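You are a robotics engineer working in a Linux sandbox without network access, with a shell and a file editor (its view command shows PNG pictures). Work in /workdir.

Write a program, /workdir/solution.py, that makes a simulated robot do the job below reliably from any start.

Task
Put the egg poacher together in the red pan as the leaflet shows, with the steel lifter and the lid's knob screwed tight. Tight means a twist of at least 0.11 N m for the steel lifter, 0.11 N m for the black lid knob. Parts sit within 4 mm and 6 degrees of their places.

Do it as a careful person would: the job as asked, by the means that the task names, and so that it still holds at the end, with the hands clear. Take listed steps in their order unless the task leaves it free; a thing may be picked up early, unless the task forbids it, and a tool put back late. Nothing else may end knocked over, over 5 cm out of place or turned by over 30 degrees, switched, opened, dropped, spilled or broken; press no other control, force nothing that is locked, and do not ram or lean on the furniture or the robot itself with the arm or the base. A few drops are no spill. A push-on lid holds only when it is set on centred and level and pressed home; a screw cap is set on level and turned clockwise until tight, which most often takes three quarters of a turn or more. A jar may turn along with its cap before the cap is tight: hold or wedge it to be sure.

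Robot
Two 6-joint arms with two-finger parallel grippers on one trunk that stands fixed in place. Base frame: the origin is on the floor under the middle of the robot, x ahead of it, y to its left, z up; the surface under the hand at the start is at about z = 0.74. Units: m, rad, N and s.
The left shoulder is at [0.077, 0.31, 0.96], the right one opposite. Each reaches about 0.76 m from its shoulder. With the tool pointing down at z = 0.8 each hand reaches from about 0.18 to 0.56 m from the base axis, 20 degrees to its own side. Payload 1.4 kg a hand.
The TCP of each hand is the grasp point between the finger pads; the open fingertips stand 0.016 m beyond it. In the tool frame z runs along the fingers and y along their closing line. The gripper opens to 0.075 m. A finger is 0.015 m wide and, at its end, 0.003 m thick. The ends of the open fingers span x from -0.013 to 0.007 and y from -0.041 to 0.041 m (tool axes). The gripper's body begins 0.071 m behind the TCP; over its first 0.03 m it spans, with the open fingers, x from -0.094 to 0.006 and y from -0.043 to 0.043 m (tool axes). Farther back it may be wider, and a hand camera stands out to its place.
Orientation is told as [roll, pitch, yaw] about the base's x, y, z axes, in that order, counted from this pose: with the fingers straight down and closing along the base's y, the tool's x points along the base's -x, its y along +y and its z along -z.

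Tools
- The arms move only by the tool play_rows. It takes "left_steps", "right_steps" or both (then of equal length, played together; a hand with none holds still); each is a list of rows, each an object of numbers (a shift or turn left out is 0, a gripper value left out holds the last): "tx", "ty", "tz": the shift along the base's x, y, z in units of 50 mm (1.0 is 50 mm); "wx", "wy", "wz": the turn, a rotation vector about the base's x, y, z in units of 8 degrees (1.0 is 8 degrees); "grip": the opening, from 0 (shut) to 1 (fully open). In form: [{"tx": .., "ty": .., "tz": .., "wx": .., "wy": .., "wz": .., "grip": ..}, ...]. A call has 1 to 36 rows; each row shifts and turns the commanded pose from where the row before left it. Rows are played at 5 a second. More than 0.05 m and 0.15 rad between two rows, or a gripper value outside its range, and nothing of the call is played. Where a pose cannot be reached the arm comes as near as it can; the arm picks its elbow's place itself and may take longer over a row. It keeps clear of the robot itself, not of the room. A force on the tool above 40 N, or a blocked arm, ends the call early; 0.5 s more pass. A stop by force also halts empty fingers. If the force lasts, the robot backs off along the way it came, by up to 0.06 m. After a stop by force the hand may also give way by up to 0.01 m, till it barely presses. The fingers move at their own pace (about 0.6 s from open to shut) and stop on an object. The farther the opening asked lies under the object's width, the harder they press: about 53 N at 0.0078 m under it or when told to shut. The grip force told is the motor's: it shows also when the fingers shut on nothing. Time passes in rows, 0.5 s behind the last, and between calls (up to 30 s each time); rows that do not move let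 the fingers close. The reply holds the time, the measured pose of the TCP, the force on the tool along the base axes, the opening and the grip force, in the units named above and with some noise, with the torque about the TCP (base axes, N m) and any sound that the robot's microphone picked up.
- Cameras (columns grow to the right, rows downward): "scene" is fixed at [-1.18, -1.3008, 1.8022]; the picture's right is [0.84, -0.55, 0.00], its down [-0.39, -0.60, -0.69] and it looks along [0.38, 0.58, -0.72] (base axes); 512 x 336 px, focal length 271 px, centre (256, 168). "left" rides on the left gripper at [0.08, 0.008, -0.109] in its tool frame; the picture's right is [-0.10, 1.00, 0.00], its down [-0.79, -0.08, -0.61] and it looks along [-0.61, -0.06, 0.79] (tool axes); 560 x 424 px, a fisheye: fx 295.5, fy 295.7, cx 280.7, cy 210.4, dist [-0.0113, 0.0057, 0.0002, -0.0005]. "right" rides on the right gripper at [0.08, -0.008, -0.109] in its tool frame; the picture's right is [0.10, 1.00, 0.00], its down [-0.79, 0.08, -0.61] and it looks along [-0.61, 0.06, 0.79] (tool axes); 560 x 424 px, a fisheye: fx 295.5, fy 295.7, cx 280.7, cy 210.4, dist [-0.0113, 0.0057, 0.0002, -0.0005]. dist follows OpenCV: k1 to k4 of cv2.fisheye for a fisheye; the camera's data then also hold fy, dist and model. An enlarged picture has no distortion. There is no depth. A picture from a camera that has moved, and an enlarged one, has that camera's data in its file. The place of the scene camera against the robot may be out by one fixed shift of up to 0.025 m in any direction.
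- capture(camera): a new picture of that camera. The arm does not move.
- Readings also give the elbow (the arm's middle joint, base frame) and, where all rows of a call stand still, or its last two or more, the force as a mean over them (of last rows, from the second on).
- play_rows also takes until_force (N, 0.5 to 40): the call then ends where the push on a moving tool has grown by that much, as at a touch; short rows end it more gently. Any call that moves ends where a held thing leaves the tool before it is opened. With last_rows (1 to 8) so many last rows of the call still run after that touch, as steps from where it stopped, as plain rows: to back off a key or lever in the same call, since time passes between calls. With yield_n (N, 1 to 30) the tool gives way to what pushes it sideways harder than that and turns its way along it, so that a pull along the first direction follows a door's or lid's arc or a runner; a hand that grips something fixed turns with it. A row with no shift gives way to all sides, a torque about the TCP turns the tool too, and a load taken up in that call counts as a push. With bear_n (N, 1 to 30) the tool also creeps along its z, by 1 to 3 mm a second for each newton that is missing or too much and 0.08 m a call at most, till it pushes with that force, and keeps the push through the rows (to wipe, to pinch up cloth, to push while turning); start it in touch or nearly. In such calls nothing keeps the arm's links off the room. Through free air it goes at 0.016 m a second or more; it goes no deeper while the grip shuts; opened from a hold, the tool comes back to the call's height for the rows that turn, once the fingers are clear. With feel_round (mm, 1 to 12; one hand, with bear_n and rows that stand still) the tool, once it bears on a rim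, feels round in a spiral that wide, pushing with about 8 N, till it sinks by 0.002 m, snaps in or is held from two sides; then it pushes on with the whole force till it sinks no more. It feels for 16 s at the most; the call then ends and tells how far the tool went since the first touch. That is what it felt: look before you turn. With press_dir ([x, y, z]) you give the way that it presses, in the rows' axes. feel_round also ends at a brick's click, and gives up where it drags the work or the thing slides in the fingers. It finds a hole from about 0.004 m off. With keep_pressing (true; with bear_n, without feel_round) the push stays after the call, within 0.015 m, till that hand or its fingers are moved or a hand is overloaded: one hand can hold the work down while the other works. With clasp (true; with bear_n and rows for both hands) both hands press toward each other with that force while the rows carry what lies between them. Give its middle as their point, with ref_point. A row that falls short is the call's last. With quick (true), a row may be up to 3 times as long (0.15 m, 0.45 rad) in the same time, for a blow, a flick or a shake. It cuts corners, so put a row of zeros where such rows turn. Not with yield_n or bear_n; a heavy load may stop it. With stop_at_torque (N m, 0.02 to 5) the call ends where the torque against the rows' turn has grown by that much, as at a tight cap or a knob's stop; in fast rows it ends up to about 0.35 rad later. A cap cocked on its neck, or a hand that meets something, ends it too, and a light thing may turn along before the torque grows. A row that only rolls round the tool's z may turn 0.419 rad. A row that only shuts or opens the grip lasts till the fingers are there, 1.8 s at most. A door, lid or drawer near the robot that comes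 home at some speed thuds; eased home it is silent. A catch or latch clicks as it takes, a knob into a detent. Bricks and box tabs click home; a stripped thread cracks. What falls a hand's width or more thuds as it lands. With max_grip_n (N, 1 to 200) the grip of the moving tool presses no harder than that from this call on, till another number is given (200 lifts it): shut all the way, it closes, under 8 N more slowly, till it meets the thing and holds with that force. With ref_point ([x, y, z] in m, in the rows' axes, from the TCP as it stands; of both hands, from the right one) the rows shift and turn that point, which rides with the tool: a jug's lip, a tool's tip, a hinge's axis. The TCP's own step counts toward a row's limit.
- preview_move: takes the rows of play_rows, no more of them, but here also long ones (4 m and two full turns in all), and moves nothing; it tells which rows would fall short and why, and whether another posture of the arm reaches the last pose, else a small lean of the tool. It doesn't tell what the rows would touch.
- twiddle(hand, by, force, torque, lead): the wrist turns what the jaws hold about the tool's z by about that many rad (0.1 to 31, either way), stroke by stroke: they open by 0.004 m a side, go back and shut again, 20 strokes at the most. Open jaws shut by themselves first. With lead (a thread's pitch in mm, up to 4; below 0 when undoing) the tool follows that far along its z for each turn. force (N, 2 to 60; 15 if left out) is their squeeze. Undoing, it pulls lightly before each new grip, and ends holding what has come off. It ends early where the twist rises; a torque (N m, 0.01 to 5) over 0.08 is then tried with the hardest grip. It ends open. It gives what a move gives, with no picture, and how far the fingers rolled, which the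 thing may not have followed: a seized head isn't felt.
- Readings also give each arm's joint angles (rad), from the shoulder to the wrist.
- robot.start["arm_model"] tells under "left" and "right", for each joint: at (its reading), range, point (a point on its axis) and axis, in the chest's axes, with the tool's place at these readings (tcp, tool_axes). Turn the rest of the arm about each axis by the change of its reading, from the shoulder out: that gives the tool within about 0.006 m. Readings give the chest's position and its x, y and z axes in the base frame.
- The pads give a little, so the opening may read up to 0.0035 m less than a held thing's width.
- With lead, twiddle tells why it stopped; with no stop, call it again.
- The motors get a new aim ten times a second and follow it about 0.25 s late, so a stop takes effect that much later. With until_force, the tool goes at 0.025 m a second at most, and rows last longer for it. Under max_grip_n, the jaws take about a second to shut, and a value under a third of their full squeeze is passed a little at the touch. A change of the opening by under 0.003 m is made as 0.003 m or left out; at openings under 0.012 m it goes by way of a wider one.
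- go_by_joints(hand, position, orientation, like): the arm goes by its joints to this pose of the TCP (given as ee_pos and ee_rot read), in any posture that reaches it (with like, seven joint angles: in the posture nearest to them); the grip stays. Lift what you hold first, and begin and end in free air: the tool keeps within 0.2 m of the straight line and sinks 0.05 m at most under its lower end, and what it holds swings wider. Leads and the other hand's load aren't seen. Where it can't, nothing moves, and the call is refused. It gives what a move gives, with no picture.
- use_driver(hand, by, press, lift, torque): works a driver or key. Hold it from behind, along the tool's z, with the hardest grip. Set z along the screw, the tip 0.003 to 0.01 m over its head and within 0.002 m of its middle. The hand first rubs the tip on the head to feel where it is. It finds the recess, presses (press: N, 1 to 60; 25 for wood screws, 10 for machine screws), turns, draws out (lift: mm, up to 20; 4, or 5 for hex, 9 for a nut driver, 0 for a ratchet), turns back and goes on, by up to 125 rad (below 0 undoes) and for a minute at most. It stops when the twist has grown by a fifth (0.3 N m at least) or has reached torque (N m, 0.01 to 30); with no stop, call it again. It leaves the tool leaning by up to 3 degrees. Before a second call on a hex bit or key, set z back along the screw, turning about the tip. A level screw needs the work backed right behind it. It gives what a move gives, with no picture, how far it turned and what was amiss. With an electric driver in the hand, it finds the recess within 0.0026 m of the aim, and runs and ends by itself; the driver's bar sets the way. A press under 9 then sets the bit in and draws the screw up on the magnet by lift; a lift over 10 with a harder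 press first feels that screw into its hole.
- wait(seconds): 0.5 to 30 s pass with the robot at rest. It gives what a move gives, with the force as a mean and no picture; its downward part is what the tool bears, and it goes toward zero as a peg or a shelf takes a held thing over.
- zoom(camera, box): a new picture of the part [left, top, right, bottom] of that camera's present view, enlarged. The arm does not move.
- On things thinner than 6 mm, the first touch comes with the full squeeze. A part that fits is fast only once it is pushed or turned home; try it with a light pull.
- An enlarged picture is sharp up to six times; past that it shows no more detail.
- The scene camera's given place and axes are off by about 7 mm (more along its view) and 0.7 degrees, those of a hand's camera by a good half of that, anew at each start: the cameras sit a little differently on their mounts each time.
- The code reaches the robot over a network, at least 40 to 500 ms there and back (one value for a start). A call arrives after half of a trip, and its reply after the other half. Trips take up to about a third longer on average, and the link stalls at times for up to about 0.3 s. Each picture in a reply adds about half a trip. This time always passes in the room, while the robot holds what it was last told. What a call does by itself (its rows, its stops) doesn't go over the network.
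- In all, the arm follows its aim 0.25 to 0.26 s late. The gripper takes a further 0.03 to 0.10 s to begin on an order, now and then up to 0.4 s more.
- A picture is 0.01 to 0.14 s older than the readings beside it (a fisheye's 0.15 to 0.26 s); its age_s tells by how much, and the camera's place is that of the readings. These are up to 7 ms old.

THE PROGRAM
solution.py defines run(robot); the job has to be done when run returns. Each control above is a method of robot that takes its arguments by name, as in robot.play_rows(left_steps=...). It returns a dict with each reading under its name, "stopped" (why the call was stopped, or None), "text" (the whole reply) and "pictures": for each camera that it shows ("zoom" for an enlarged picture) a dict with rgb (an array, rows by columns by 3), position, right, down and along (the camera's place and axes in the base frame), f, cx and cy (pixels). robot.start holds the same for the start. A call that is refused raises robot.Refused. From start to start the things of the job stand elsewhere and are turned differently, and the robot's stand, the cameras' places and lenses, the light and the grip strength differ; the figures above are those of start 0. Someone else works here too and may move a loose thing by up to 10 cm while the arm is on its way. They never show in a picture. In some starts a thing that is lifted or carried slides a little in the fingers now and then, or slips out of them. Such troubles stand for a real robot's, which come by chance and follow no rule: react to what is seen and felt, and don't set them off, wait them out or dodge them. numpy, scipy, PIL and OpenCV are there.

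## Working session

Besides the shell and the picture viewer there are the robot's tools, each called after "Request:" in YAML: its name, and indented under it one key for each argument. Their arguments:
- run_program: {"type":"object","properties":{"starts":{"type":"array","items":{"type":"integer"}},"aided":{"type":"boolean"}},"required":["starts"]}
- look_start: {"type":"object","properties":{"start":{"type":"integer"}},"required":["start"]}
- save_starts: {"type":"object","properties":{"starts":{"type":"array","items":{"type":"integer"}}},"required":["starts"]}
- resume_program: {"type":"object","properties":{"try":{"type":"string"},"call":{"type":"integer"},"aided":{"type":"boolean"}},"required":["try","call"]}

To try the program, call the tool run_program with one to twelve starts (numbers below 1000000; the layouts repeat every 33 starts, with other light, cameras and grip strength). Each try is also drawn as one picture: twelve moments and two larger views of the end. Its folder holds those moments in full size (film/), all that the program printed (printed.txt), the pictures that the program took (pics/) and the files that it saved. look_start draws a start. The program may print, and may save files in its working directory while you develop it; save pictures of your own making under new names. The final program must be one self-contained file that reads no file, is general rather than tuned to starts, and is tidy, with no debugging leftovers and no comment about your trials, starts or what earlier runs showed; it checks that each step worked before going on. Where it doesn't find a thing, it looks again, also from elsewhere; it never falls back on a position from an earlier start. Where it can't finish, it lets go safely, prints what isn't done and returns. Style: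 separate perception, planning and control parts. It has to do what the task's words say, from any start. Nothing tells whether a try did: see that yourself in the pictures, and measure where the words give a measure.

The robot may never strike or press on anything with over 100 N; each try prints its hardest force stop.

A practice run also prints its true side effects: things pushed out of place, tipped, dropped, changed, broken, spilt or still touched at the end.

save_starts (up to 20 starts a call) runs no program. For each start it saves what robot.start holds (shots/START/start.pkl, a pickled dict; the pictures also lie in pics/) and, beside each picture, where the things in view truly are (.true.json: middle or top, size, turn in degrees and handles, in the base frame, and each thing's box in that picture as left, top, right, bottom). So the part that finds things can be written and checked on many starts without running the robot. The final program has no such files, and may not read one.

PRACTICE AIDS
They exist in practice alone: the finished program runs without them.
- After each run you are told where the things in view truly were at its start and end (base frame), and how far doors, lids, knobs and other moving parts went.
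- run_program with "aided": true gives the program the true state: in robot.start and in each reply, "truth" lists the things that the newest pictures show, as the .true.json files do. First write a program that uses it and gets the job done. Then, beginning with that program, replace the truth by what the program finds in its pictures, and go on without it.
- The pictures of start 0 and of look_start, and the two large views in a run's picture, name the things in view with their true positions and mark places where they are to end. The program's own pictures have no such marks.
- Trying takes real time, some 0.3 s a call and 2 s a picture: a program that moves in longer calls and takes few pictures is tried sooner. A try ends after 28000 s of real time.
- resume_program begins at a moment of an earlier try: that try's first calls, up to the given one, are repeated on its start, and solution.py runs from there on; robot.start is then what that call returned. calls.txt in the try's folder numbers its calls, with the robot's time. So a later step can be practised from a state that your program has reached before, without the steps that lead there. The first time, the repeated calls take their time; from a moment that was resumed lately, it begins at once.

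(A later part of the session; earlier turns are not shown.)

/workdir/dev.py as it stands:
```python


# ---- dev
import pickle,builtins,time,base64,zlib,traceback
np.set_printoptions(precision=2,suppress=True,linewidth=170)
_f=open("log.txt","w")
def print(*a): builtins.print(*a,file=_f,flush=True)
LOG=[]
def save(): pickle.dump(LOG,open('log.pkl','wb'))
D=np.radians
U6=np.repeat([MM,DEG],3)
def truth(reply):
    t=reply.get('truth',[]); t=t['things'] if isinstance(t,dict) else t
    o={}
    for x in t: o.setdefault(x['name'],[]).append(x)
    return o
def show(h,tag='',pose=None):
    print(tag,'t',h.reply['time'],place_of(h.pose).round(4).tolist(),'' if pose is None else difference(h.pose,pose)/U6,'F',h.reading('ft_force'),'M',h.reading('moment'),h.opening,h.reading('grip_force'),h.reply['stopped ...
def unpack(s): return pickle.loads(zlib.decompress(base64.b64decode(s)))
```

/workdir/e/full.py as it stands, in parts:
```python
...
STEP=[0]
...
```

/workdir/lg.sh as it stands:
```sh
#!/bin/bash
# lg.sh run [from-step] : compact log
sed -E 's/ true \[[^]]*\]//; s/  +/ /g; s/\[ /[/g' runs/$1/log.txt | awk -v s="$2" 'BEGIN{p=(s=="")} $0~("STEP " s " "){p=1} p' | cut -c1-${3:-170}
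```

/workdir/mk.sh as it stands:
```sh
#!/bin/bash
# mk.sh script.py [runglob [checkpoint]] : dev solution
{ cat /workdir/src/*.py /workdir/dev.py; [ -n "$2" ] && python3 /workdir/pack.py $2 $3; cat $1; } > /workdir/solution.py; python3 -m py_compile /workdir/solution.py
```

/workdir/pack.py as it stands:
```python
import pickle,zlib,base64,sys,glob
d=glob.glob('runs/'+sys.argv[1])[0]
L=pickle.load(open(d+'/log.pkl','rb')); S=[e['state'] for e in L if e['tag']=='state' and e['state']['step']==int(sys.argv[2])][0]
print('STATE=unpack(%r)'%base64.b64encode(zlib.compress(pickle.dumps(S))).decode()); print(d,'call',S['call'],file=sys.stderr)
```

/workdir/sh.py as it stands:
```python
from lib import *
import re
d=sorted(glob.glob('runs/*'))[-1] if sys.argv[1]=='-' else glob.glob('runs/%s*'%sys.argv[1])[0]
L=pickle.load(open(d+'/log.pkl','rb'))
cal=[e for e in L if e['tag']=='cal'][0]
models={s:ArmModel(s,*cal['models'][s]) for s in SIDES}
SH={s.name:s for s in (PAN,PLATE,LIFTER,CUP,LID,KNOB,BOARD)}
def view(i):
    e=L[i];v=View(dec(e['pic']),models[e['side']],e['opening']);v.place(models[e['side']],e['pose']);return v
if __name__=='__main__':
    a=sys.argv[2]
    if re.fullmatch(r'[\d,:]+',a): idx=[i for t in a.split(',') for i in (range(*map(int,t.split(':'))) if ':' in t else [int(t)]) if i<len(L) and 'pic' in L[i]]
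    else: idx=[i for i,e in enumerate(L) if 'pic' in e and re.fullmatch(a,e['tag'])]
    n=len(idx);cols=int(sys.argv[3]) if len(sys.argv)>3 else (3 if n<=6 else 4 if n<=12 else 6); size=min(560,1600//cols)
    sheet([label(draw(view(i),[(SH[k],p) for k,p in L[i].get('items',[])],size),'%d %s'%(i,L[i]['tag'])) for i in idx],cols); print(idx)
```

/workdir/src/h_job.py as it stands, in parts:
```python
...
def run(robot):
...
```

```bash
cd /workdir; cat > sm.sh <<'EOF'
#!/bin/bash
# sm.sh run... : only what is out of the ordinary
for r in "$@"; do echo "== $r"; ./lg.sh $r | awk '
/STEP/{step=$0; if ($0 !~ / m0 /) print; next}
/Mishap|STOPPED|EXC|END|DRAG|LOOSE|TEXT|Not done|LET GO|Error|File /{print; next}
/PICK/{n++; next}
/placing/{p=p substr($2,1,1); next}
/ down /{if ($2>2||$2<-2.5) print; next}
/MISFIT/{s=$0; sub(/.*\[/,"",s); sub(/\]/,"",s); split(s,a," "); if (a[1]^2+a[2]^2>6.5 || a[4]^2+a[5]^2+a[6]^2>8) print; next}
/(fit|held|refind) .* s0\.[0-4]/{if ($0 !~ /refit/) print; next}
END{print "places", p}' | cut -c1-140; done
EOF
chmod +x sm.sh; ./lg.sh 031_start6 | grep -vE 'refit|stroke|approached' | cut -c1-140 | head -70; ./sm.sh 031_start6
```

```text
[162 0s] STEP 4 set the steel lifter on its stud m2 cpu 1 mem 114
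 search glass lid s0.77 [0.51, -0.214, 0.772] y-0 t0 0 cpu 23
 search steel lifter s0.67 [0.583, -0.339, 0.749] y-176 t82 5 cpu 43
 look_at steel lifter right [0.495, -0.316, 0.949] q [-0. 0.49 1.33 0.94 0.06 0.18]
 #25 refind steel lifter s0.27 [0.583, -0.339, 0.749] y-176 t82 y-103 t81 err [129.7 -588.8 -2.3]
 look_at steel lifter left [0.462, 0.233, 0.842] q [-0.13 0.62 1.56 0.83 -0.07 -0.34]
 #26 fit steel lifter s0.52 moved [-0.4 -0.1 0.8 0. -0. -0.1] y-68.7 t83.3 y-103 t81 err [6.7 -13.3 -0. ]
 #27 refind steel lifter s0.53 [0.46, 0.237, 0.751] y-69 t83 y-103 t81 err [6.7 -13.3 -0. ]
 #28 fit cup plate s0.74 moved [-2. -2. 1.3 -0.1 -0.6 0.2] y-3.9 t0.6 y-92 t0 err [3.9 -14.7 -0.2]
 DRAGGED [1. 0.8 0.1 0.3 -0.2 0. ] F [0.4 0.4 -0.3]
 #29 fit cup plate s0.73 moved [-0. -0.3 0.2 -0. -0.5 0.1] y-3.8 t0.5 y-92 t0 err [2.7 -14.7 0.1]
 search steel lifter s0.63 [0.46, 0.236, 0.748] y0 t83 5 cpu 75
 look_at steel lifter left [0.439, 0.249, 0.871] q [-0.15 0.65 1.41 1.12 -0. 0.41]
 #52 fit steel lifter s0.58 moved [-0.1 0. 0.2 0. -0. 0. ] y0.4 t81.1 y-103 t81 err [6.5 -13. 0.4]
 #53 refind steel lifter s0.59 [0.459, 0.237, 0.751] y0 t81 y-103 t81 err [6.5 -13. 0.4]
[277 562s] STEP 5 set the steel lifter on its stud m0 cpu 76 mem 427
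[277 562s] PICK steel lifter [0.459, 0.237, 0.751] y0 t81 cost 39.1
 #56 fit steel lifter s0.62 moved [0.1 -0. -0.2 -0. 0. -0. ] y0.4 t81.0 y-103 t81 err [6.7 -12.4 0.8]
 #57 refind steel lifter s0.62 [0.46, 0.238, 0.752] y0 t81 y-103 t81 err [6.7 -12.4 0.8]
 #58 fit steel lifter s0.64 moved [-0. -0. -0.3 0. 0.1 -0.3] y0.2 t81.1 y-103 t81 err [6.6 -12.5 0.4]
 #59 held steel lifter s0.66 moved [-0.3 0.4 0. 0. 0.2 -0.3] y0.9 t81.8 y-102 t82 err [6.5 -11.5 -0.1]
 picked left grip0 pitch 85 w 0.0227 F [-0.4 0.4 -0.9] q [0. 0.81 1.47 0.83 0.24 0.02]
 placing stop [0.347, 0.627, 0.752] tilt 90 q [1.07 0.88 1.46 0.84 0.05 -1.37]
 #61 held steel lifter s0.66 moved [0.6 1.6 0. 0. 0. 0.1] y-130.7 t89.5 y52 t89 err [14.9 -6. 2. ]
 down 1.8 [-0.6 -1. 2.2 -0.1 -0.2 0.1] F [0.1 0.4 1.3]
[329 631s] PICK steel lifter [0.334, 0.638, 0.752] y-129 t90 cost 16.4
 #63 fit steel lifter s0.52 moved [-0.2 0.5 6.9 0.5 0.7 -0.3] y-121.5 t91.9 y55 t91 err [16. -6.4 2. ]
 #64 refind steel lifter s0.51 [0.332, 0.635, 0.754] y-121 t92 y55 t91 err [16. -6.4 2. ]
 #65 fit steel lifter s0.57 moved [-0.3 0.2 -0.3 0.2 0.3 0. ] y-122.7 t91.6 y55 t91 err [15.7 -6.2 1.8]
 #66 held steel lifter s0.68 moved [0.9 0.7 0.8 0.1 0.2 0.4] y-122.5 t91.5 y56 t91 err [15.8 -7.2 3.7]
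 picked left grip0 pitch 55 w 0.0227 F [-0.1 -1. -0.6] q [1.24 1.05 1.24 1.11 0.57 -1.12]
 placing stop [0.494, 0.308, 0.75] tilt 0 q [0.01 0.55 2.43 -0.76 -0.11 -0. ]
[361 671s] STOPPED stopped in row 13 (left hand): the held thing left the tool; the commanded pose is now the measured one
Mishap: stopped in row 13 (left hand): the held thing left the tool; the commanded pose is now the measured one.
[361 671s] STEP 6 set the steel lifter on its stud m1 cpu 82 mem 478
 search steel lifter s0.65 [0.462, 0.636, 0.753] y-110 t80 5 cpu 103
 look_at steel lifter left [0.457, 0.624, 0.844] q [0.7 0.88 1.11 0.83 -0.06 -0.03]
 #90 fit steel lifter s0.46 moved [1. 1.1 -1.9 0.6 -0.1 0.2] y-171.8 t90.5 y-8 t91 err [15.5 -7.7 1.3]
 #91 refind steel lifter s0.49 [0.46, 0.637, 0.753] y-172 t91 y-8 t91 err [15.5 -7.7 1.3]
[409 772s] PICK steel lifter [0.46, 0.637, 0.753] y-172 t91 cost 32.5
 #93 fit steel lifter s0.47 moved [-0.2 -0.3 0.7 -0.1 0. -0.2] y119.3 t88.3 y-8 t91 err [16.1 -6.8 -0.7]
 #94 refind steel lifter s0.49 [0.461, 0.638, 0.751] y119 t88 y-8 t91 err [16.1 -6.8 -0.7]
 #95 fit steel lifter s0.55 moved [-0.1 -2.3 3.5 -1.8 0.4 -0.6] y173.5 t90.1 y-8 t91 err [16.2 -9.1 2.2]
 #96 held steel lifter s0.67 moved [-0.3 -0.1 1. -0.6 0.1 -0.1] y-155.2 t91.5 y-7 t92 err [15.6 -9.5 3.5]
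 picked left grip0 pitch 116 w 0.0227 F [0.2 -0.1 0.5] q [0.69 0.98 1.13 0.73 -0.3 -0.59]
 placing stop [0.307, 0.499, 0.762] tilt 90 q [0.67 0.42 2.26 0.23 -0.39 -0.86]
 #98 held steel lifter s0.67 moved [0.2 -0.1 -0.1 -0.2 -0. 0.1] y-177.1 t90.0 y5 t90 err [12.2 -5.4 0.1]
 down 0.4 [0.7 0.7 0.7 0.2 -0.1 -0.1] F [-0.4 0. -0.9]
[444 820s] PICK steel lifter [0.306, 0.516, 0.762] y-177 t90 cost 15.3
 #100 fit steel lifter s0.60 moved [-0.4 0.2 2.3 0.4 0. -0.3] y-155.6 t90.5 y8 t91 err [13. -6.7 -0.1]
 #101 refind steel lifter s0.61 [0.304, 0.516, 0.762] y-156 t91 y8 t91 err [13. -6.7 -0.1]
 #102 fit steel lifter s0.64 moved [-0.1 0.2 -0.5 0.3 0. 0.4] y-169.2 t90.2 y8 t91 err [12.8 -6.4 -0.5]
 #103 held steel lifter s0.69 moved [0.8 0.1 0.5 0. 0. -0.4] y-175.1 t90.0 y6 t91 err [12.6 -6.8 0.6]
 picked left grip0 pitch 55 w 0.0227 F [0.4 0.5 -0.2] q [1.02 1.03 1.27 1.4 0.32 -0.49]
 placing stop [0.33, 0.688, 0.74] tilt 0 q [1.04 0.65 2.26 -0.7 0.13 0.17]
 #105 held steel lifter s0.79 moved [-0.4 -0.2 -0.9 -0.4 0.5 0. ] y49.2 t0.8 y-104 t1 err [16.6 -7.1 1.3]
 down 0.7 [0.7 0.9 1.3 0.2 -0.2 -0.2] F [-0.1 -0.5 -0.5]
[482 870s] PICK steel lifter [0.33, 0.688, 0.757] y49 t0 cost 0.3
 #107 fit steel lifter s0.55 moved [0.2 0.3 -0.9 -0.3 0.2 0. ] y48.8 t0.8 y-104 t0 err [17.4 -6.1 1.5]
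 #108 refind steel lifter s0.56 [0.331, 0.69, 0.759] y49 t1 y-104 t0 err [17.4 -6.1 1.5]
 #109 fit steel lifter s0.54 moved [-0.4 -0.1 1. -0. 0.3 -0. ] y48.8 t1.1 y-104 t0 err [17. -6.2 2.5]
 #110 held steel lifter s0.51 moved [-0. -0. 0.4 1. -0.2 -0. ] y49.0 t1.2 y-103 t1 err [16.5 -6.7 3.3]
 picked left grip0 pitch 14 w 0.0225 F [0.5 0.4 -1.1] q [0.98 0.86 1.29 0.79 -0.03 0.12]
 placing goal [0.47, 0.115, 0.788] tilt 0 q [-0.4 0.74 1.43 0.76 0. 0.06]
 #112 held steel lifter s0.67 moved [-0.7 0.5 0.1 -0. -0.2 0. ] y-27.0 t0.7 y-179 t1 err [3. -14.2 0.9]
 #113 fit cup plate s0.68 moved [-0.4 -1.7 0.4 0.1 -0.5 0.3] y-3.9 t0.5 y-92 t0 err [2.6 -14.2 0. ]
 down -0.6 [-0.5 0.4 -0.3 0.1 -0.1 0.2] F [-0.2 0.2 -0.1]
 #114 fit cup plate s0.64 moved [-0.6 0.6 0.5 0.1 -0.6 0.3] y-3.6 t0.6 y-92 t0 err [3. -13.6 0.5]
 #115 fit steel lifter s0.71 moved [-0.2 0.7 -0. 0.2 0.1 -0. ] y-26.8 t0.2 y-179 t0 err [3.5 -13.7 0.6]
 MISFIT steel lifter [0.3 0. -0.6 0.2 0.1 -0. ]
== 031_start6
[162 0s] STEP 4 set the steel lifter on its stud m2 cpu 1 mem 114
 #25 refind steel lifter s0.27 [0.583, -0.339, 0.749] y-176 t82 y-103 t81 err [129.7 -588.8 -2.3]
 DRAGGED [1. 0.8 0.1 0.3 -0.2 0. ] F [0.4 0.4 -0.3]
[361 671s] STOPPED stopped in row 13 (left hand): the held thing left the tool; the commanded pose is now the measured one
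Mishap: stopped in row 13 (left hand): the held thing left the tool; the commanded pose is now the measured one.
[361 671s] STEP 6 set the steel lifter on its stud m1 cpu 82 mem 478
 #90 fit steel lifter s0.46 moved [1. 1.1 -1.9 0.6 -0.1 0.2] y-171.8 t90.5 y-8 t91 err [15.5 -7.7 1.3]
 #91 refind steel lifter s0.49 [0.46, 0.637, 0.753] y-172 t91 y-8 t91 err [15.5 -7.7 1.3]
 #93 fit steel lifter s0.47 moved [-0.2 -0.3 0.7 -0.1 0. -0.2] y119.3 t88.3 y-8 t91 err [16.1 -6.8 -0.7]
 #94 refind steel lifter s0.49 [0.461, 0.638, 0.751] y119 t88 y-8 t91 err [16.1 -6.8 -0.7]
 DRAGGED [2.9 -1.2 -0.1 -0.7 -0.5 -0.3] F [0.2 0.5 -0.9]
[1274 2161s] END cpu 189 mem 507
places ssssggggsggsg
```

```bash
cd /workdir; python3 sh.py 031_start6 '25,63,90,93,107,110' 3
```

```text
[25, 63, 90, 93, 107, 110]
```

View /workdir/v/a.png

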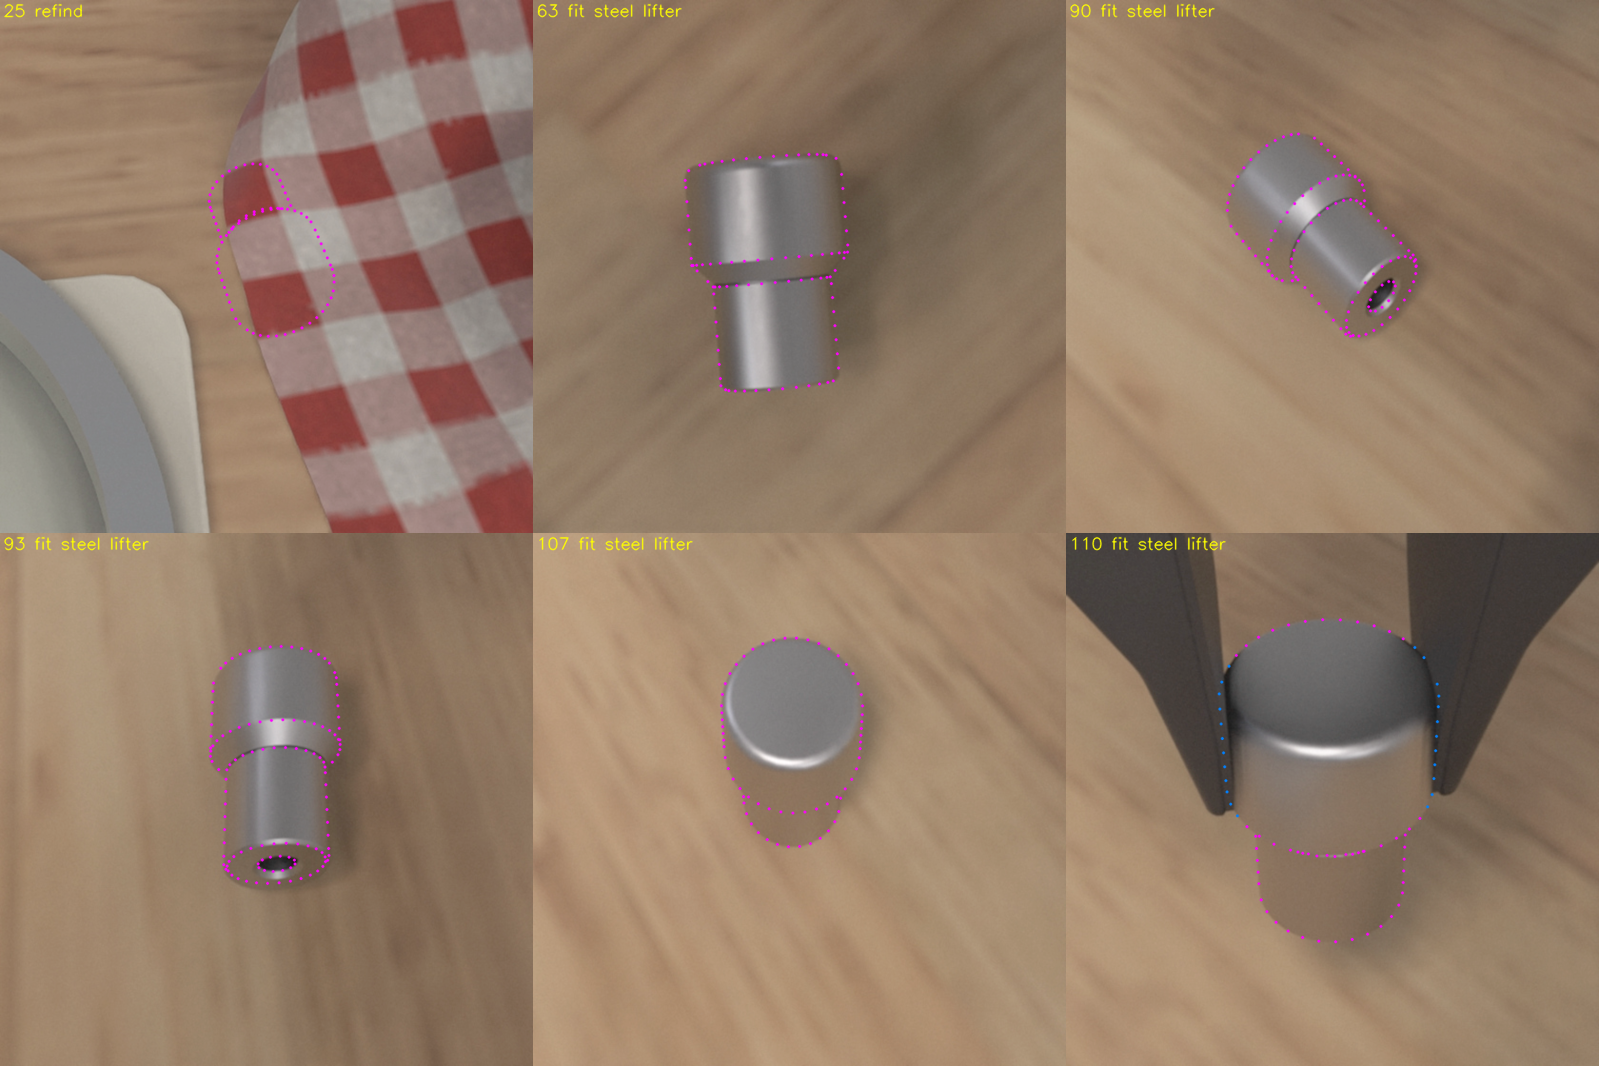

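```bash
cd /workdir; ./mk.sh e/full.py
```

```text
(no output)
```

Request:
run_program:
  starts: [30,28,21,15,16,17,18,19]
  aided: true

```text
start 30: the program ran to its end; ended at 1735 s after 1112 calls; force stops 0; side effects: none; picture: runs/032_start30/film.png
truly, at the start (base frame, m): red poacher pan middle [0.534, 0.19, 0.774], turned -90.0 degrees; cup plate middle [0.539, 0.536, 0.767], turned -90.0 degrees; poaching cup middle [0.324, 0.229, 0.763], turned -30.0 degrees; poaching cup middle [0.518, 0.355, 0.773], turned -117.0 degrees; poaching cup middle [0.487, -0.002, 0.773], turned 90.0 degrees; poaching cup middle [0.357, 0.074, 0.763], turned -6.0 degrees; glass lid middle [0.535, -0.151, 0.773], turned -90.0 degrees; steel lifter middle [0.627, 0.394, 0.762], turned -125.0 degrees; black lid knob middle [0.593, 0.105, 0.757], turned 142.0 degrees; cream draining board middle [0.489, -0.105, 0.745], turned -90.0 degrees; grey draining board middle [0.491, 0.489, 0.749], turned -90.0 degrees
truly, at the end (base frame, m): red poacher pan middle [0.53, 0.216, 0.774], turned -90.0 degrees; cup plate middle [0.529, 0.216, 0.788], turned -90.0 degrees; poaching cup middle [0.565, 0.252, 0.778], turned 45.0 degrees; poaching cup middle [0.493, 0.181, 0.778], turned -135.0 degrees; poaching cup middle [0.493, 0.252, 0.778], turned 135.0 degrees; poaching cup middle [0.565, 0.181, 0.778], turned -45.0 degrees; glass lid middle [0.529, 0.216, 0.824], turned -64.0 degrees; steel lifter middle [0.529, 0.216, 0.799], turned 71.0 degrees; black lid knob middle [0.529, 0.216, 0.848], turned 27.0 degrees; grey draining board middle [0.491, 0.489, 0.749], turned -90.0 degrees

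start 28: the program ran to its end; ended at 1833 s after 1106 calls; force stops 0; side effects: none; picture: runs/032_start28/film.png
truly, at the start (base frame, m): red poacher pan middle [0.484, 0.04, 0.774], turned -90.0 degrees; cup plate middle [0.488, 0.378, 0.767], turned -89.0 degrees; poaching cup middle [0.283, -0.08, 0.763], turned 53.0 degrees; poaching cup middle [0.289, 0.159, 0.767], turned 104.0 degrees; poaching cup middle [0.381, -0.09, 0.769], turned -93.0 degrees; poaching cup middle [0.308, -0.25, 0.773], turned -94.0 degrees; glass lid middle [0.495, -0.248, 0.773], turned 88.0 degrees; steel lifter middle [0.361, 0.317, 0.762], turned -42.0 degrees; black lid knob middle [0.505, -0.078, 0.757], turned 10.0 degrees; cream draining board middle [0.439, -0.255, 0.745], turned -90.0 degrees; grey draining board middle [0.441, 0.329, 0.749], turned -89.0 degrees
truly, at the end (base frame, m): red poacher pan middle [0.489, 0.066, 0.774], turned -91.0 degrees; cup plate middle [0.488, 0.067, 0.788], turned -92.0 degrees; poaching cup middle [0.453, 0.104, 0.778], turned 133.0 degrees; poaching cup middle [0.526, 0.102, 0.778], turned 43.0 degrees; poaching cup middle [0.451, 0.032, 0.778], turned -137.0 degrees; poaching cup middle [0.521, 0.031, 0.778], turned -47.0 degrees; glass lid middle [0.487, 0.066, 0.824], turned 116.0 degrees; steel lifter middle [0.488, 0.067, 0.799], turned 163.0 degrees; black lid knob middle [0.487, 0.066, 0.848], turned 115.0 degrees; grey draining board middle [0.441, 0.329, 0.749], turned -89.0 degrees; cream draining board middle [0.439, -0.255, 0.745], turned -90.0 degrees; napkin middle [0.627, -0.52, 0.763], its own corners [[0.633, -0.535, 0.741], [0.69, -0.601, 0.745], [0.702, -0.529, 0.771], [0.507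, -0.433, 0.743]], 23% lying open

start 21: the program ran to its end; ended at 2269 s after 1138 calls; force stops 0; side effects: none; picture: runs/032_start21/film.png
truly, at the start (base frame, m): red poacher pan middle [0.567, -0.035, 0.774], turned -92.0 degrees; cup plate middle [0.579, 0.346, 0.767], turned -91.0 degrees; poaching cup middle [0.371, 0.023, 0.763], turned 36.0 degrees; poaching cup middle [0.464, 0.158, 0.773], turned 12.0 degrees; poaching cup middle [0.422, -0.288, 0.773], turned 3.0 degrees; poaching cup middle [0.367, -0.196, 0.767], turned 56.0 degrees; glass lid middle [0.585, -0.351, 0.773], turned -90.0 degrees; steel lifter middle [0.423, 0.256, 0.762], turned -126.0 degrees; black lid knob middle [0.482, -0.194, 0.767], turned -96.0 degrees; cream draining board middle [0.539, -0.305, 0.745], turned -90.0 degrees; grey draining board middle [0.53, 0.299, 0.749], turned -91.0 degrees
truly, at the end (base frame, m): red poacher pan middle [0.575, -0.035, 0.774], turned -92.0 degrees; cup plate middle [0.574, -0.034, 0.788], turned -92.0 degrees; poaching cup middle [0.538, -0.068, 0.778], turned -139.0 degrees; poaching cup middle [0.607, -0.071, 0.778], turned -47.0 degrees; poaching cup middle [0.61, 0.0, 0.778], turned 42.0 degrees; poaching cup middle [0.541, 0.004, 0.778], turned 133.0 degrees; glass lid middle [0.574, -0.036, 0.824], turned -55.0 degrees; steel lifter middle [0.574, -0.034, 0.799], turned -64.0 degrees; black lid knob middle [0.574, -0.036, 0.848], turned -81.0 degrees; grey draining board middle [0.53, 0.299, 0.749], turned -91.0 degrees; cream draining board middle [0.539, -0.305, 0.745], turned -90.0 degrees

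start 15: the program ran to its end; ended at 1524 s after 855 calls; force stops 0; side effects: none; picture: runs/032_start15/film.png
truly, at the start (base frame, m): red poacher pan middle [0.534, 0.09, 0.774], turned -90.0 degrees; cup plate middle [0.533, 0.454, 0.767], turned -93.0 degrees; poaching cup middle [0.342, 0.058, 0.763], turned -72.0 degrees; poaching cup middle [0.45, 0.298, 0.773], turned -59.0 degrees; poaching cup middle [0.499, -0.076, 0.773], turned -24.0 degrees; poaching cup middle [0.37, -0.256, 0.773], turned 171.0 degrees; glass lid middle [0.535, -0.251, 0.773], turned -90.0 degrees; steel lifter middle [0.621, 0.331, 0.762], turned -149.0 degrees; black lid knob middle [0.365, -0.109, 0.767], turned -120.0 degrees; cream draining board middle [0.489, -0.205, 0.745], turned -90.0 degrees; grey draining board middle [0.483, 0.408, 0.749], turned -93.0 degrees
truly, at the end (base frame, m): red poacher pan middle [0.536, 0.09, 0.774], turned -90.0 degrees; cup plate middle [0.535, 0.091, 0.788], turned -90.0 degrees; poaching cup middle [0.571, 0.055, 0.778], turned -46.0 degrees; poaching cup middle [0.5, 0.126, 0.778], turned 135.0 degrees; poaching cup middle [0.571, 0.127, 0.778], turned 45.0 degrees; poaching cup middle [0.499, 0.056, 0.778], turned -135.0 degrees; glass lid middle [0.535, 0.091, 0.824], turned -62.0 degrees; steel lifter middle [0.535, 0.091, 0.799], turned 54.0 degrees; black lid knob middle [0.535, 0.091, 0.848], turned -89.0 degrees; grey draining board middle [0.483, 0.408, 0.749], turned -93.0 degrees; cream draining board middle [0.489, -0.205, 0.745], turned -90.0 degrees

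start 16: the program ran to its end; ended at 1566 s after 731 calls; force stops 0; side effects: none; picture: runs/032_start16/film.png
truly, at the start (base frame, m): red poacher pan middle [0.524, 0.197, 0.774], turned -90.0 degrees; cup plate middle [0.529, 0.523, 0.767], turned -94.0 degrees; poaching cup middle [0.572, 0.356, 0.773], turned -15.0 degrees; poaching cup middle [0.296, 0.364, 0.767], turned 147.0 degrees; poaching cup middle [0.392, 0.021, 0.773], turned 63.0 degrees; poaching cup middle [0.318, -0.114, 0.768], turned 106.0 degrees; glass lid middle [0.535, -0.151, 0.773], turned -90.0 degrees; steel lifter middle [0.666, 0.469, 0.752], turned -20.0 degrees; black lid knob middle [0.621, 0.044, 0.767], turned -139.0 degrees; cream draining board middle [0.489, -0.105, 0.745], turned -90.0 degrees; grey draining board middle [0.477, 0.479, 0.749], turned -94.0 degrees
truly, at the end (base frame, m): red poacher pan middle [0.524, 0.197, 0.774], turned -90.0 degrees; cup plate middle [0.523, 0.196, 0.788], turned -90.0 degrees; poaching cup middle [0.572, 0.356, 0.773], turned -15.0 degrees; poaching cup middle [0.296, 0.364, 0.767], turned 147.0 degrees; poaching cup middle [0.392, 0.021, 0.773], turned 63.0 degrees; poaching cup middle [0.318, -0.114, 0.768], turned 106.0 degrees; glass lid middle [0.535, -0.151, 0.773], turned -90.0 degrees; steel lifter middle [0.666, 0.469, 0.752], turned -20.0 degrees; black lid knob middle [0.621, 0.044, 0.767], turned -139.0 degrees; grey draining board middle [0.477, 0.479, 0.749], turned -94.0 degrees

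start 17: the program ran to its end; ended at 1915 s after 1124 calls; force stops 0; side effects: none; picture: runs/032_start17/film.png
truly, at the start (base frame, m): red poacher pan middle [0.557, 0.119, 0.774], turned -88.0 degrees; cup plate middle [0.568, 0.479, 0.767], turned -90.0 degrees; poaching cup middle [0.54, 0.301, 0.773], turned -136.0 degrees; poaching cup middle [0.355, 0.394, 0.769], turned -1.0 degrees; poaching cup middle [0.542, -0.051, 0.773], turned 93.0 degrees; poaching cup middle [0.364, -0.039, 0.769], turned 13.0 degrees; glass lid middle [0.46, -0.241, 0.773], turned 98.0 degrees; steel lifter middle [0.411, 0.514, 0.762], turned -11.0 degrees; black lid knob middle [0.45, -0.031, 0.767], turned 174.0 degrees; grey draining board middle [0.52, 0.431, 0.749], turned -90.0 degrees
truly, at the end (base frame, m): red poacher pan middle [0.564, 0.11, 0.774], turned -87.0 degrees; cup plate middle [0.564, 0.112, 0.788], turned -87.0 degrees; poaching cup middle [0.526, 0.145, 0.778], turned 138.0 degrees; poaching cup middle [0.531, 0.074, 0.778], turned -131.0 degrees; poaching cup middle [0.601, 0.079, 0.778], turned -42.0 degrees; poaching cup middle [0.598, 0.15, 0.778], turned 50.0 degrees; glass lid middle [0.562, 0.111, 0.824], turned 125.0 degrees; steel lifter middle [0.564, 0.112, 0.799], turned -122.0 degrees; black lid knob middle [0.562, 0.111, 0.848], turned -169.0 degrees; grey draining board middle [0.52, 0.431, 0.749], turned -90.0 degrees

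start 18: the program ran to its end; ended at 1338 s after 821 calls; force stops 0; side effects: none; picture: runs/032_start18/film.png
truly, at the start (base frame, m): red poacher pan middle [0.462, 0.083, 0.774], turned -84.0 degrees; cup plate middle [0.479, 0.421, 0.767], turned -92.0 degrees; poaching cup middle [0.251, 0.254, 0.767], turned 167.0 degrees; poaching cup middle [0.316, 0.452, 0.773], turned 97.0 degrees; poaching cup middle [0.463, -0.093, 0.773], turned 29.0 degrees; poaching cup middle [0.319, -0.251, 0.773], turned 176.0 degrees; glass lid middle [0.487, -0.249, 0.773], turned -90.0 degrees; steel lifter middle [0.314, 0.384, 0.761], turned 22.0 degrees; black lid knob middle [0.369, -0.1, 0.767], turned -162.0 degrees; cream draining board middle [0.441, -0.203, 0.745], turned -90.0 degrees; grey draining board middle [0.429, 0.375, 0.749], turned -92.0 degrees
truly, at the end (base frame, m): red poacher pan middle [0.465, 0.08, 0.774], turned -85.0 degrees; cup plate middle [0.464, 0.08, 0.788], turned -84.0 degrees; poaching cup middle [0.502, 0.049, 0.778], turned -37.0 degrees; poaching cup middle [0.425, 0.11, 0.778], turned 141.0 degrees; poaching cup middle [0.495, 0.119, 0.778], turned 53.0 degrees; poaching cup middle [0.432, 0.04, 0.778], turned -129.0 degrees; glass lid middle [0.464, 0.08, 0.824], turned -51.0 degrees; steel lifter middle [0.464, 0.08, 0.799], turned 48.0 degrees; black lid knob middle [0.464, 0.08, 0.848], turned -132.0 degrees; grey draining board middle [0.429, 0.375, 0.749], turned -92.0 degrees; cream draining board middle [0.441, -0.203, 0.745], turned -90.0 degrees; napkin middle [0.626, -0.47, 0.763], its own corners [[0.633, -0.485, 0.741], [0.689, -0.551, 0.745], [0.702, -0.479, 0.771], [0.507, -0.383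, 0.743]], 23% lying open

start 19: the program ran to its end; ended at 1450 s after 862 calls; force stops 0; side effects: none; picture: runs/032_start19/film.png
truly, at the start (base frame, m): red poacher pan middle [0.484, 0.14, 0.774], turned -90.0 degrees; cup plate middle [0.46, 0.5, 0.767], turned -90.0 degrees; poaching cup middle [0.293, 0.212, 0.763], turned 27.0 degrees; poaching cup middle [0.422, 0.326, 0.773], turned 83.0 degrees; poaching cup middle [0.288, 0.009, 0.768], turned 95.0 degrees; poaching cup middle [0.418, -0.047, 0.773], turned -23.0 degrees; glass lid middle [0.485, -0.201, 0.773], turned -90.0 degrees; steel lifter middle [0.545, 0.318, 0.762], turned -76.0 degrees; black lid knob middle [0.55, -0.009, 0.767], turned 77.0 degrees; cream draining board middle [0.439, -0.155, 0.745], turned -90.0 degrees; grey draining board middle [0.413, 0.451, 0.749], turned -90.0 degrees
truly, at the end (base frame, m): red poacher pan middle [0.484, 0.141, 0.774], turned -90.0 degrees; cup plate middle [0.485, 0.141, 0.788], turned -90.0 degrees; poaching cup middle [0.52, 0.177, 0.778], turned 46.0 degrees; poaching cup middle [0.449, 0.105, 0.778], turned -136.0 degrees; poaching cup middle [0.449, 0.177, 0.778], turned 136.0 degrees; poaching cup middle [0.52, 0.107, 0.778], turned -44.0 degrees; glass lid middle [0.486, 0.141, 0.824], turned -46.0 degrees; steel lifter middle [0.485, 0.141, 0.799], turned 177.0 degrees; black lid knob middle [0.486, 0.141, 0.848], turned 82.0 degrees; grey draining board middle [0.413, 0.451, 0.749], turned -90.0 degrees; cream draining board middle [0.439, -0.155, 0.745], turned -90.0 degrees; napkin middle [0.626, -0.42, 0.763], its own corners [[0.633, -0.435, 0.741], [0.689, -0.501, 0.745], [0.702, -0.429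, 0.771], [0.507, -0.333, 0.743]], 23% lying open
```

```bash
cd /workdir; ./sm.sh $(cd runs; ls -d 032_*)
```

```text
== 032_start15
Mishap: the fingers missed the lid knob.
[639 1131s] STEP 12 set the knob on its stud m1 cpu 139 mem 526
[855 1524s] END cpu 154 mem 526
places gsggggsggg
== 032_start16
Mishap: the leaflet or a board isn't clearly seen.
[42 72s] STEP 1 find the parts m1 cpu 73 mem 528
 #44 refind steel lifter s0.27 [0.612, -0.245, 0.75] y-177 t69 y-20 t81 err [-54.4 -714.4 -2.1]
 #45 refind steel lifter s0.27 [0.305, 0.315, 0.76] y-0 t13 y-20 t81 err [-360.9 -153.5 8.1]
 #46 fit steel lifter s0.46 moved [1. 0.1 -0.8 -0.1 -0.2 -0.1] y-148.7 t81.3 y-20 t81 err [4.1 -4.4 0.3]
 #47 refind steel lifter s0.48 [0.67, 0.465, 0.752] y-149 t81 y-20 t81 err [4.1 -4.4 0.3]
 #48 refind steel lifter s0.39 [0.276, 0.433, 0.749] y-109 t86 y-20 t81 err [-390.3 -36.1 -2.7]
 #49 refind steel lifter s0.25 [0.335, 0.34, 0.768] y-0 t15 y-20 t81 err [-330.8 -129.3 16.5]
Mishap: the steel lifter isn't to be seen.
[95 225s] STEP 3 put the cup plate into the pan m1 cpu 148 mem 618
 #74 refind steel lifter s0.26 [0.631, -0.279, 0.752] y-166 t79 y-20 t81 err [-35. -748.1 -0.4]
 #75 refind steel lifter s0.34 [0.299, 0.318, 0.768] y-0 t12 y-20 t81 err [-367.1 -151.4 16.1]
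 #76 refind steel lifter s0.35 [0.277, 0.672, 0.752] y89 t93 y-20 t81 err [-389.2 202.7 0.3]
 #77 refind steel lifter s0.22 [0.275, 0.482, 0.749] y-99 t89 y-20 t81 err [-391. 12.9 -3. ]
 #78 refind steel lifter s0.29 [0.319, 0.322, 0.751] y-103 t77 y-20 t81 err [-347.2 -147.1 -1.1]
Mishap: the steel lifter isn't to be seen.
[152 342s] STEP 4 put the cup plate into the pan m2 cpu 170 mem 618
 #102 refind steel lifter s0.25 [0.631, -0.279, 0.753] y-163 t76 y-20 t81 err [-35.4 -748.4 1. ]
 #103 fit steel lifter s0.48 moved [0.7 0.1 -0.4 -0.1 -0.1 -0. ] y159.5 t81.0 y-20 t81 err [5. -7. 1.]
 #104 refind steel lifter s0.47 [0.671, 0.462, 0.753] y159 t81 y-20 t81 err [5. -7. 1.]
 #105 refind steel lifter s0.31 [0.298, 0.318, 0.767] y0 t17 y-20 t81 err [-368. -151.4 15.2]
 #106 refind steel lifter s0.22 [0.328, 0.32, 0.748] y-144 t80 y-20 t81 err [-338.4 -148.7 -4.2]
 #107 refind steel lifter s0.36 [0.27, 0.649, 0.76] y-2 t88 y-20 t81 err [-395.7 180. 8. ]
Mishap: the steel lifter isn't to be seen.
[209 456s] STEP 5 put the cup plate into the pan m3 cpu 191 mem 618
 #131 refind steel lifter s0.26 [0.297, 0.314, 0.768] y-0 t10 y-20 t81 err [-369. -154.6 16.1]
 #132 refind steel lifter s0.25 [0.631, -0.279, 0.751] y-166 t85 y-20 t81 err [-35.4 -747.5 -1. ]
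 #133 fit steel lifter s0.42 moved [1.7 -0.1 -1.4 -0.1 -0.2 -0.1] y161.1 t81.1 y-20 t81 err [4.9 -7.9 0.2]
 #134 refind steel lifter s0.43 [0.671, 0.461, 0.752] y161 t81 y-20 t81 err [4.9 -7.9 0.2]
 #135 refind steel lifter s0.22 [0.496, 0.055, 0.751] y-13 t90 y-20 t81 err [-170.3 -413.7 -0.9]
Mishap: the steel lifter isn't to be seen.
[318 641s] STEP 7 set the steel lifter on its stud m1 cpu 217 mem 618
 #170 refind steel lifter s0.32 [0.629, -0.279, 0.752] y-165 t77 y-20 t81 err [-36.6 -748.5 -0.2]
 #171 refind steel lifter s0.32 [0.277, 0.657, 0.746] y-95 t82 y-20 t81 err [-388.5 187.5 -5.8]
 #172 refind steel lifter s0.25 [0.461, 0.491, 0.76] y-0 t3 y-20 t81 err [-204.7 21.9 8.4]
 #173 refind steel lifter s0.22 [0.298, 0.314, 0.768] y0 t6 y-20 t81 err [-368.1 -155.3 15.6]
 #174 refind steel lifter s0.22 [0.468, 0.546, 0.752] y-72 t76 y-20 t81 err [-198.4 77. -0.5]
Mishap: the steel lifter isn't to be seen.
[375 776s] STEP 8 set the steel lifter on its stud m2 cpu 259 mem 618
 #198 refind steel lifter s0.19 [0.297, 0.312, 0.767] y0 t3 y-20 t81 err [-368.7 -156.8 15.5]
 #199 refind steel lifter s0.23 [0.619, -0.28, 0.766] y0 t15 y-20 t81 err [-47.4 -749.2 14.1]
 #200 refind steel lifter s0.24 [0.268, 0.135, 0.751] y178 t79 y-20 t81 err [-398.1 -333.5 -1.2]
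 #201 refind steel lifter s0.26 [0.466, 0.562, 0.765] y2 t24 y-20 t81 err [-200.1 92.8 13.2]
 #202 refind steel lifter s0.28 [0.331, 0.344, 0.761] y179 t166 y-20 t81 err [-334.9 -124.6 8.7]
Mishap: the steel lifter isn't to be seen.
[433 899s] STEP 9 set the steel lifter on its stud m3 cpu 283 mem 618
 #226 refind steel lifter s0.27 [0.599, -0.271, 0.754] y-180 t86 y-20 t81 err [-67.1 -739.6 1.9]
 #227 refind steel lifter s0.33 [0.299, 0.311, 0.767] y0 t3 y-20 t81 err [-366.9 -158.3 15.3]
 #228 refind steel lifter s0.22 [0.461, 0.492, 0.761] y0 t6 y-20 t81 err [-204.5 23.5 9.2]
 #229 refind steel lifter s0.21 [0.275, 0.465, 0.748] y-101 t84 y-20 t81 err [-391.3 -4.1 -4.3]
 #230 refind steel lifter s0.30 [0.322, 0.32, 0.75] y-144 t80 y-20 t81 err [-343.7 -148.7 -1.9]
Mishap: the steel lifter isn't to be seen.
[490 1032s] STEP 10 set the steel lifter on its stud m4 cpu 327 mem 618
 #256 refind steel lifter s0.25 [0.301, 0.318, 0.769] y0 t2 y-20 t81 err [-364.7 -151.5 16.9]
 #257 refind steel lifter s0.23 [0.637, -0.281, 0.748] y25 t91 y-20 t81 err [-29.3 -749.8 -3.7]
 #258 refind steel lifter s0.27 [0.46, 0.492, 0.763] y-0 t12 y-20 t81 err [-205.8 22.6 11.4]
 #259 refind steel lifter s0.27 [0.267, 0.435, 0.753] y-143 t89 y-20 t81 err [-398.7 -34.5 1.1]
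 #260 refind steel lifter s0.25 [0.467, 0.563, 0.763] y-0 t17 y-20 t81 err [-198.5 93.5 11.2]
Mishap: the steel lifter isn't to be seen.
[551 1172s] STEP 11 set the steel lifter on its stud m5 cpu 371 mem 618
 #284 refind steel lifter s0.34 [0.595, -0.271, 0.753] y-179 t87 y-20 t81 err [-70.5 -740.1 0.7]
 #285 fit steel lifter s0.43 moved [1.3 0.2 -1.1 -0.2 -0.6 -0.3] y-141.1 t81.3 y-20 t81 err [4.6 -6.6 0.7]
 #286 refind steel lifter s0.44 [0.671, 0.462, 0.753] y-141 t81 y-20 t81 err [4.6 -6.6 0.7]
 #287 refind steel lifter s0.21 [0.299, 0.312, 0.763] y-0 t5 y-20 t81 err [-367.3 -157.2 11. ]
 #288 refind steel lifter s0.27 [0.461, 0.492, 0.762] y-0 t9 y-20 t81 err [-205. 22.7 9.7]
 #289 refind steel lifter s0.33 [0.27, 0.436, 0.762] y179 t87 y-20 t81 err [-396. -33. 9.6]
Mishap: the steel lifter isn't to be seen.
[608 1302s] STEP 12 set the steel lifter on its stud m6 cpu 409 mem 618
 #313 fit steel lifter s0.46 moved [2.1 -0.1 -1.8 -0.1 -0.2 -0.1] y144.9 t81.2 y-20 t81 err [4.9 -7.9 0.2]
 #314 refind steel lifter s0.46 [0.671, 0.461, 0.752] y145 t81 y-20 t81 err [4.9 -7.9 0.2]
 #315 refind steel lifter s0.24 [0.63, -0.278, 0.752] y-169 t83 y-20 t81 err [-35.8 -747.4 -0.3]
 #316 refind steel lifter s0.22 [0.298, 0.318, 0.758] y0 t6 y-20 t81 err [-367.9 -150.6 5.9]
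 #317 refind steel lifter s0.25 [0.268, 0.465, 0.757] y-166 t89 y-20 t81 err [-397.9 -4.4 5.3]
 #318 refind steel lifter s0.25 [0.47, 0.566, 0.761] y0 t16 y-20 t81 err [-195.5 97.1 9.3]
Mishap: the steel lifter isn't to be seen.
[666 1423s] STEP 13 set the steel lifter on its stud m7 cpu 437 mem 618
 #344 fit steel lifter s0.43 moved [1.1 0.2 -0.7 -0.1 -0.2 -0. ] y161.5 t81.2 y-20 t81 err [5.3 -7.1 1.2]
 #345 refind steel lifter s0.46 [0.671, 0.462, 0.753] y161 t81 y-20 t81 err [5.3 -7.1 1.2]
 #346 refind steel lifter s0.23 [0.636, -0.28, 0.749] y25 t92 y-20 t81 err [-29.8 -749.4 -3.4]
 #347 refind steel lifter s0.28 [0.46, 0.491, 0.763] y-0 t12 y-20 t81 err [-205.7 22.3 11. ]
 #348 refind steel lifter s0.29 [0.296, 0.316, 0.767] y-0 t4 y-20 t81 err [-369.6 -152.6 14.9]
 #349 refind steel lifter s0.28 [0.291, 0.45, 0.758] y-7 t85 y-20 t81 err [-375. -19.3 5.9]
Mishap: the steel lifter isn't to be seen.
Not done: set the steel lifter on its stud; screw the steel lifter tight; square the cup plate in the pan; put a cup in; put a cup in; put a
[731 1566s] END cpu 467 mem 618
places g
== 032_start17
 down -2.8 [-0.8 0.3 -0.8 -0.5 0.3 -0. ] F [0.3 -0.2 -1.1]
 #44 fit cup s0.07 moved [-1.2 1.8 -0.1 0.1 0.1 1.4] y-135.1 t0.4 y-136 t0 err [-71.2 -46.1 -0.7]
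Mishap: the cup isn't where it was expected.
[155 270s] STEP 3 set the steel lifter on its stud m1 cpu 77 mem 525
 #87 fit cup plate s0.65 LOOSE 0.45 moved [2.5 3.6 1. 0.4 -0.3 -7.5] y-5.4 t0.5 y-96 t0 err [10.5 6.5 2.1]
[659 1152s] STOPPED stopped in row 6 (left hand): the held thing left the tool; the commanded pose is now the measured one
Mishap: stopped in row 6 (left hand): the held thing left the tool; the commanded pose is now the measured one.
[659 1152s] STEP 9 put a cup in m1 cpu 131 mem 525
[1124 1915s] END cpu 171 mem 526
places gsgggsggsggg
== 032_start18
[821 1338s] END cpu 143 mem 526
places gsggggsggg
== 032_start19
 #22 refind steel lifter s0.37 [0.586, -0.319, 0.753] y-168 t78 y-76 t91 err [40.9 -637.3 -9.3]
 #23 refind steel lifter s0.15 [0.239, 0.446, 0.748] y-78 t87 y-76 t91 err [-306. 127.8 -13.8]
Mishap: the fingers missed the cup.
[480 832s] STEP 7 put a cup in m1 cpu 113 mem 529
 #151 fit pan s0.78 LOOSE 0.69 moved [-1.2 -3.4 0.5 0.2 -0.1 -0.1] y0.2 t0.2 y-90 t0 err [-6.1 2.8 1. ]
 #165 fit pan s0.62 LOOSE 0.47 moved [-2.8 2.2 1.6 -0.2 0.1 1.2] y1.4 t0.2 y-90 t0 err [-8.7 5.1 2.6]
[862 1450s] END cpu 166 mem 529
places gssggggggg
== 032_start21
 #43 held steel lifter s0.49 moved [0.7 -0.4 -1.4 0.7 -0.2 -0. ] y62.2 t1.1 y-127 t1 err [5.6 4.9 0.4]
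 #45 fit steel lifter s0.48 moved [-0.1 0. 0.2 -0. -0. 0. ] y62.3 t0.9 y-127 t0 err [4.2 7.5 -0.2]
 #46 refind steel lifter s0.48 [0.396, -0.525, 0.757] y62 t1 y-127 t0 err [4.2 7.5 -0.2]
 #65 fit cup plate s0.68 LOOSE 0.35 moved [-3.2 1. 0.1 0.8 -0.1 -11.7] y-12.5 t0.8 y-104 t0 err [-7.7 11.2 0.6]
 #78 fit cup s0.08 moved [-1.1 -0.1 -0.3 0. 0.1 -0.6] y35.2 t0.4 y35 t0 err [-88.2 -21.9 -2.5]
Mishap: the cup isn't where it was expected.
[477 995s] STEP 6 put a cup in m1 cpu 99 mem 527
[681 1408s] STOPPED stopped in row 6 (left hand): the held thing left the tool; the commanded pose is now the measured one
Mishap: stopped in row 6 (left hand): the held thing left the tool; the commanded pose is now the measured one.
[681 1408s] STEP 9 put a cup in m1 cpu 168 mem 527
[1138 2269s] END cpu 207 mem 531
places gsgggggsggg
== 032_start28
[65 136s] STOPPED stopped in row 10 (left hand): the held thing left the tool; the commanded pose is now the measured one
Mishap: stopped in row 10 (left hand): the held thing left the tool; the commanded pose is now the measured one.
[65 136s] STEP 2 put the cup plate into the pan m1 cpu 71 mem 526
 #65 fit steel lifter s0.57 LOOSE 0.44 moved [-0. 0. 0.2 0. -0. -0.1] y-148.4 t91.1 y-42 t91 err [1.1 -4. -4.5]
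 #128 held cup s0.75 LOOSE 0.64 moved [0.5 -2.1 -0.4 -2.6 0.1 -2.6] y100.4 t11.1 y102 t11 err [-1.7 -1.6 0.2]
 #132 fit cup plate s0.61 LOOSE 0.51 moved [-0. 0.9 1. -2.9 0.4 1.8] y-0.9 t2.9 y-91 t0 err [-3.1 -4.8 2.7]
 down 3.2 [0.3 1.6 4.4 0.3 -0.1 0.1] F [0.7 -0.4 6.6]
 #161 held glass lid s0.80 LOOSE 0.32 moved [-0.3 -0.5 -6.2 -0. 0. 0. ] y25.8 t0.5 y114 t0 err [-4.1 -6.5 1. ]
 DRAGGED [2.3 -1.2 -0.3 -0.6 -0.5 -0.5] F [0.6 -1.2 0.9]
[1106 1833s] END cpu 192 mem 526
places ggssggggggssg
== 032_start30
Mishap: the fingers missed the cup.
[630 982s] STEP 9 put a cup in m1 cpu 130 mem 522
 DRAGGED [3. 0.1 0.4 -0.4 -0.4 -0.5] F [-0.3 -0.3 -0.6]
[1112 1735s] END cpu 188 mem 525
places gssggggggssg
```

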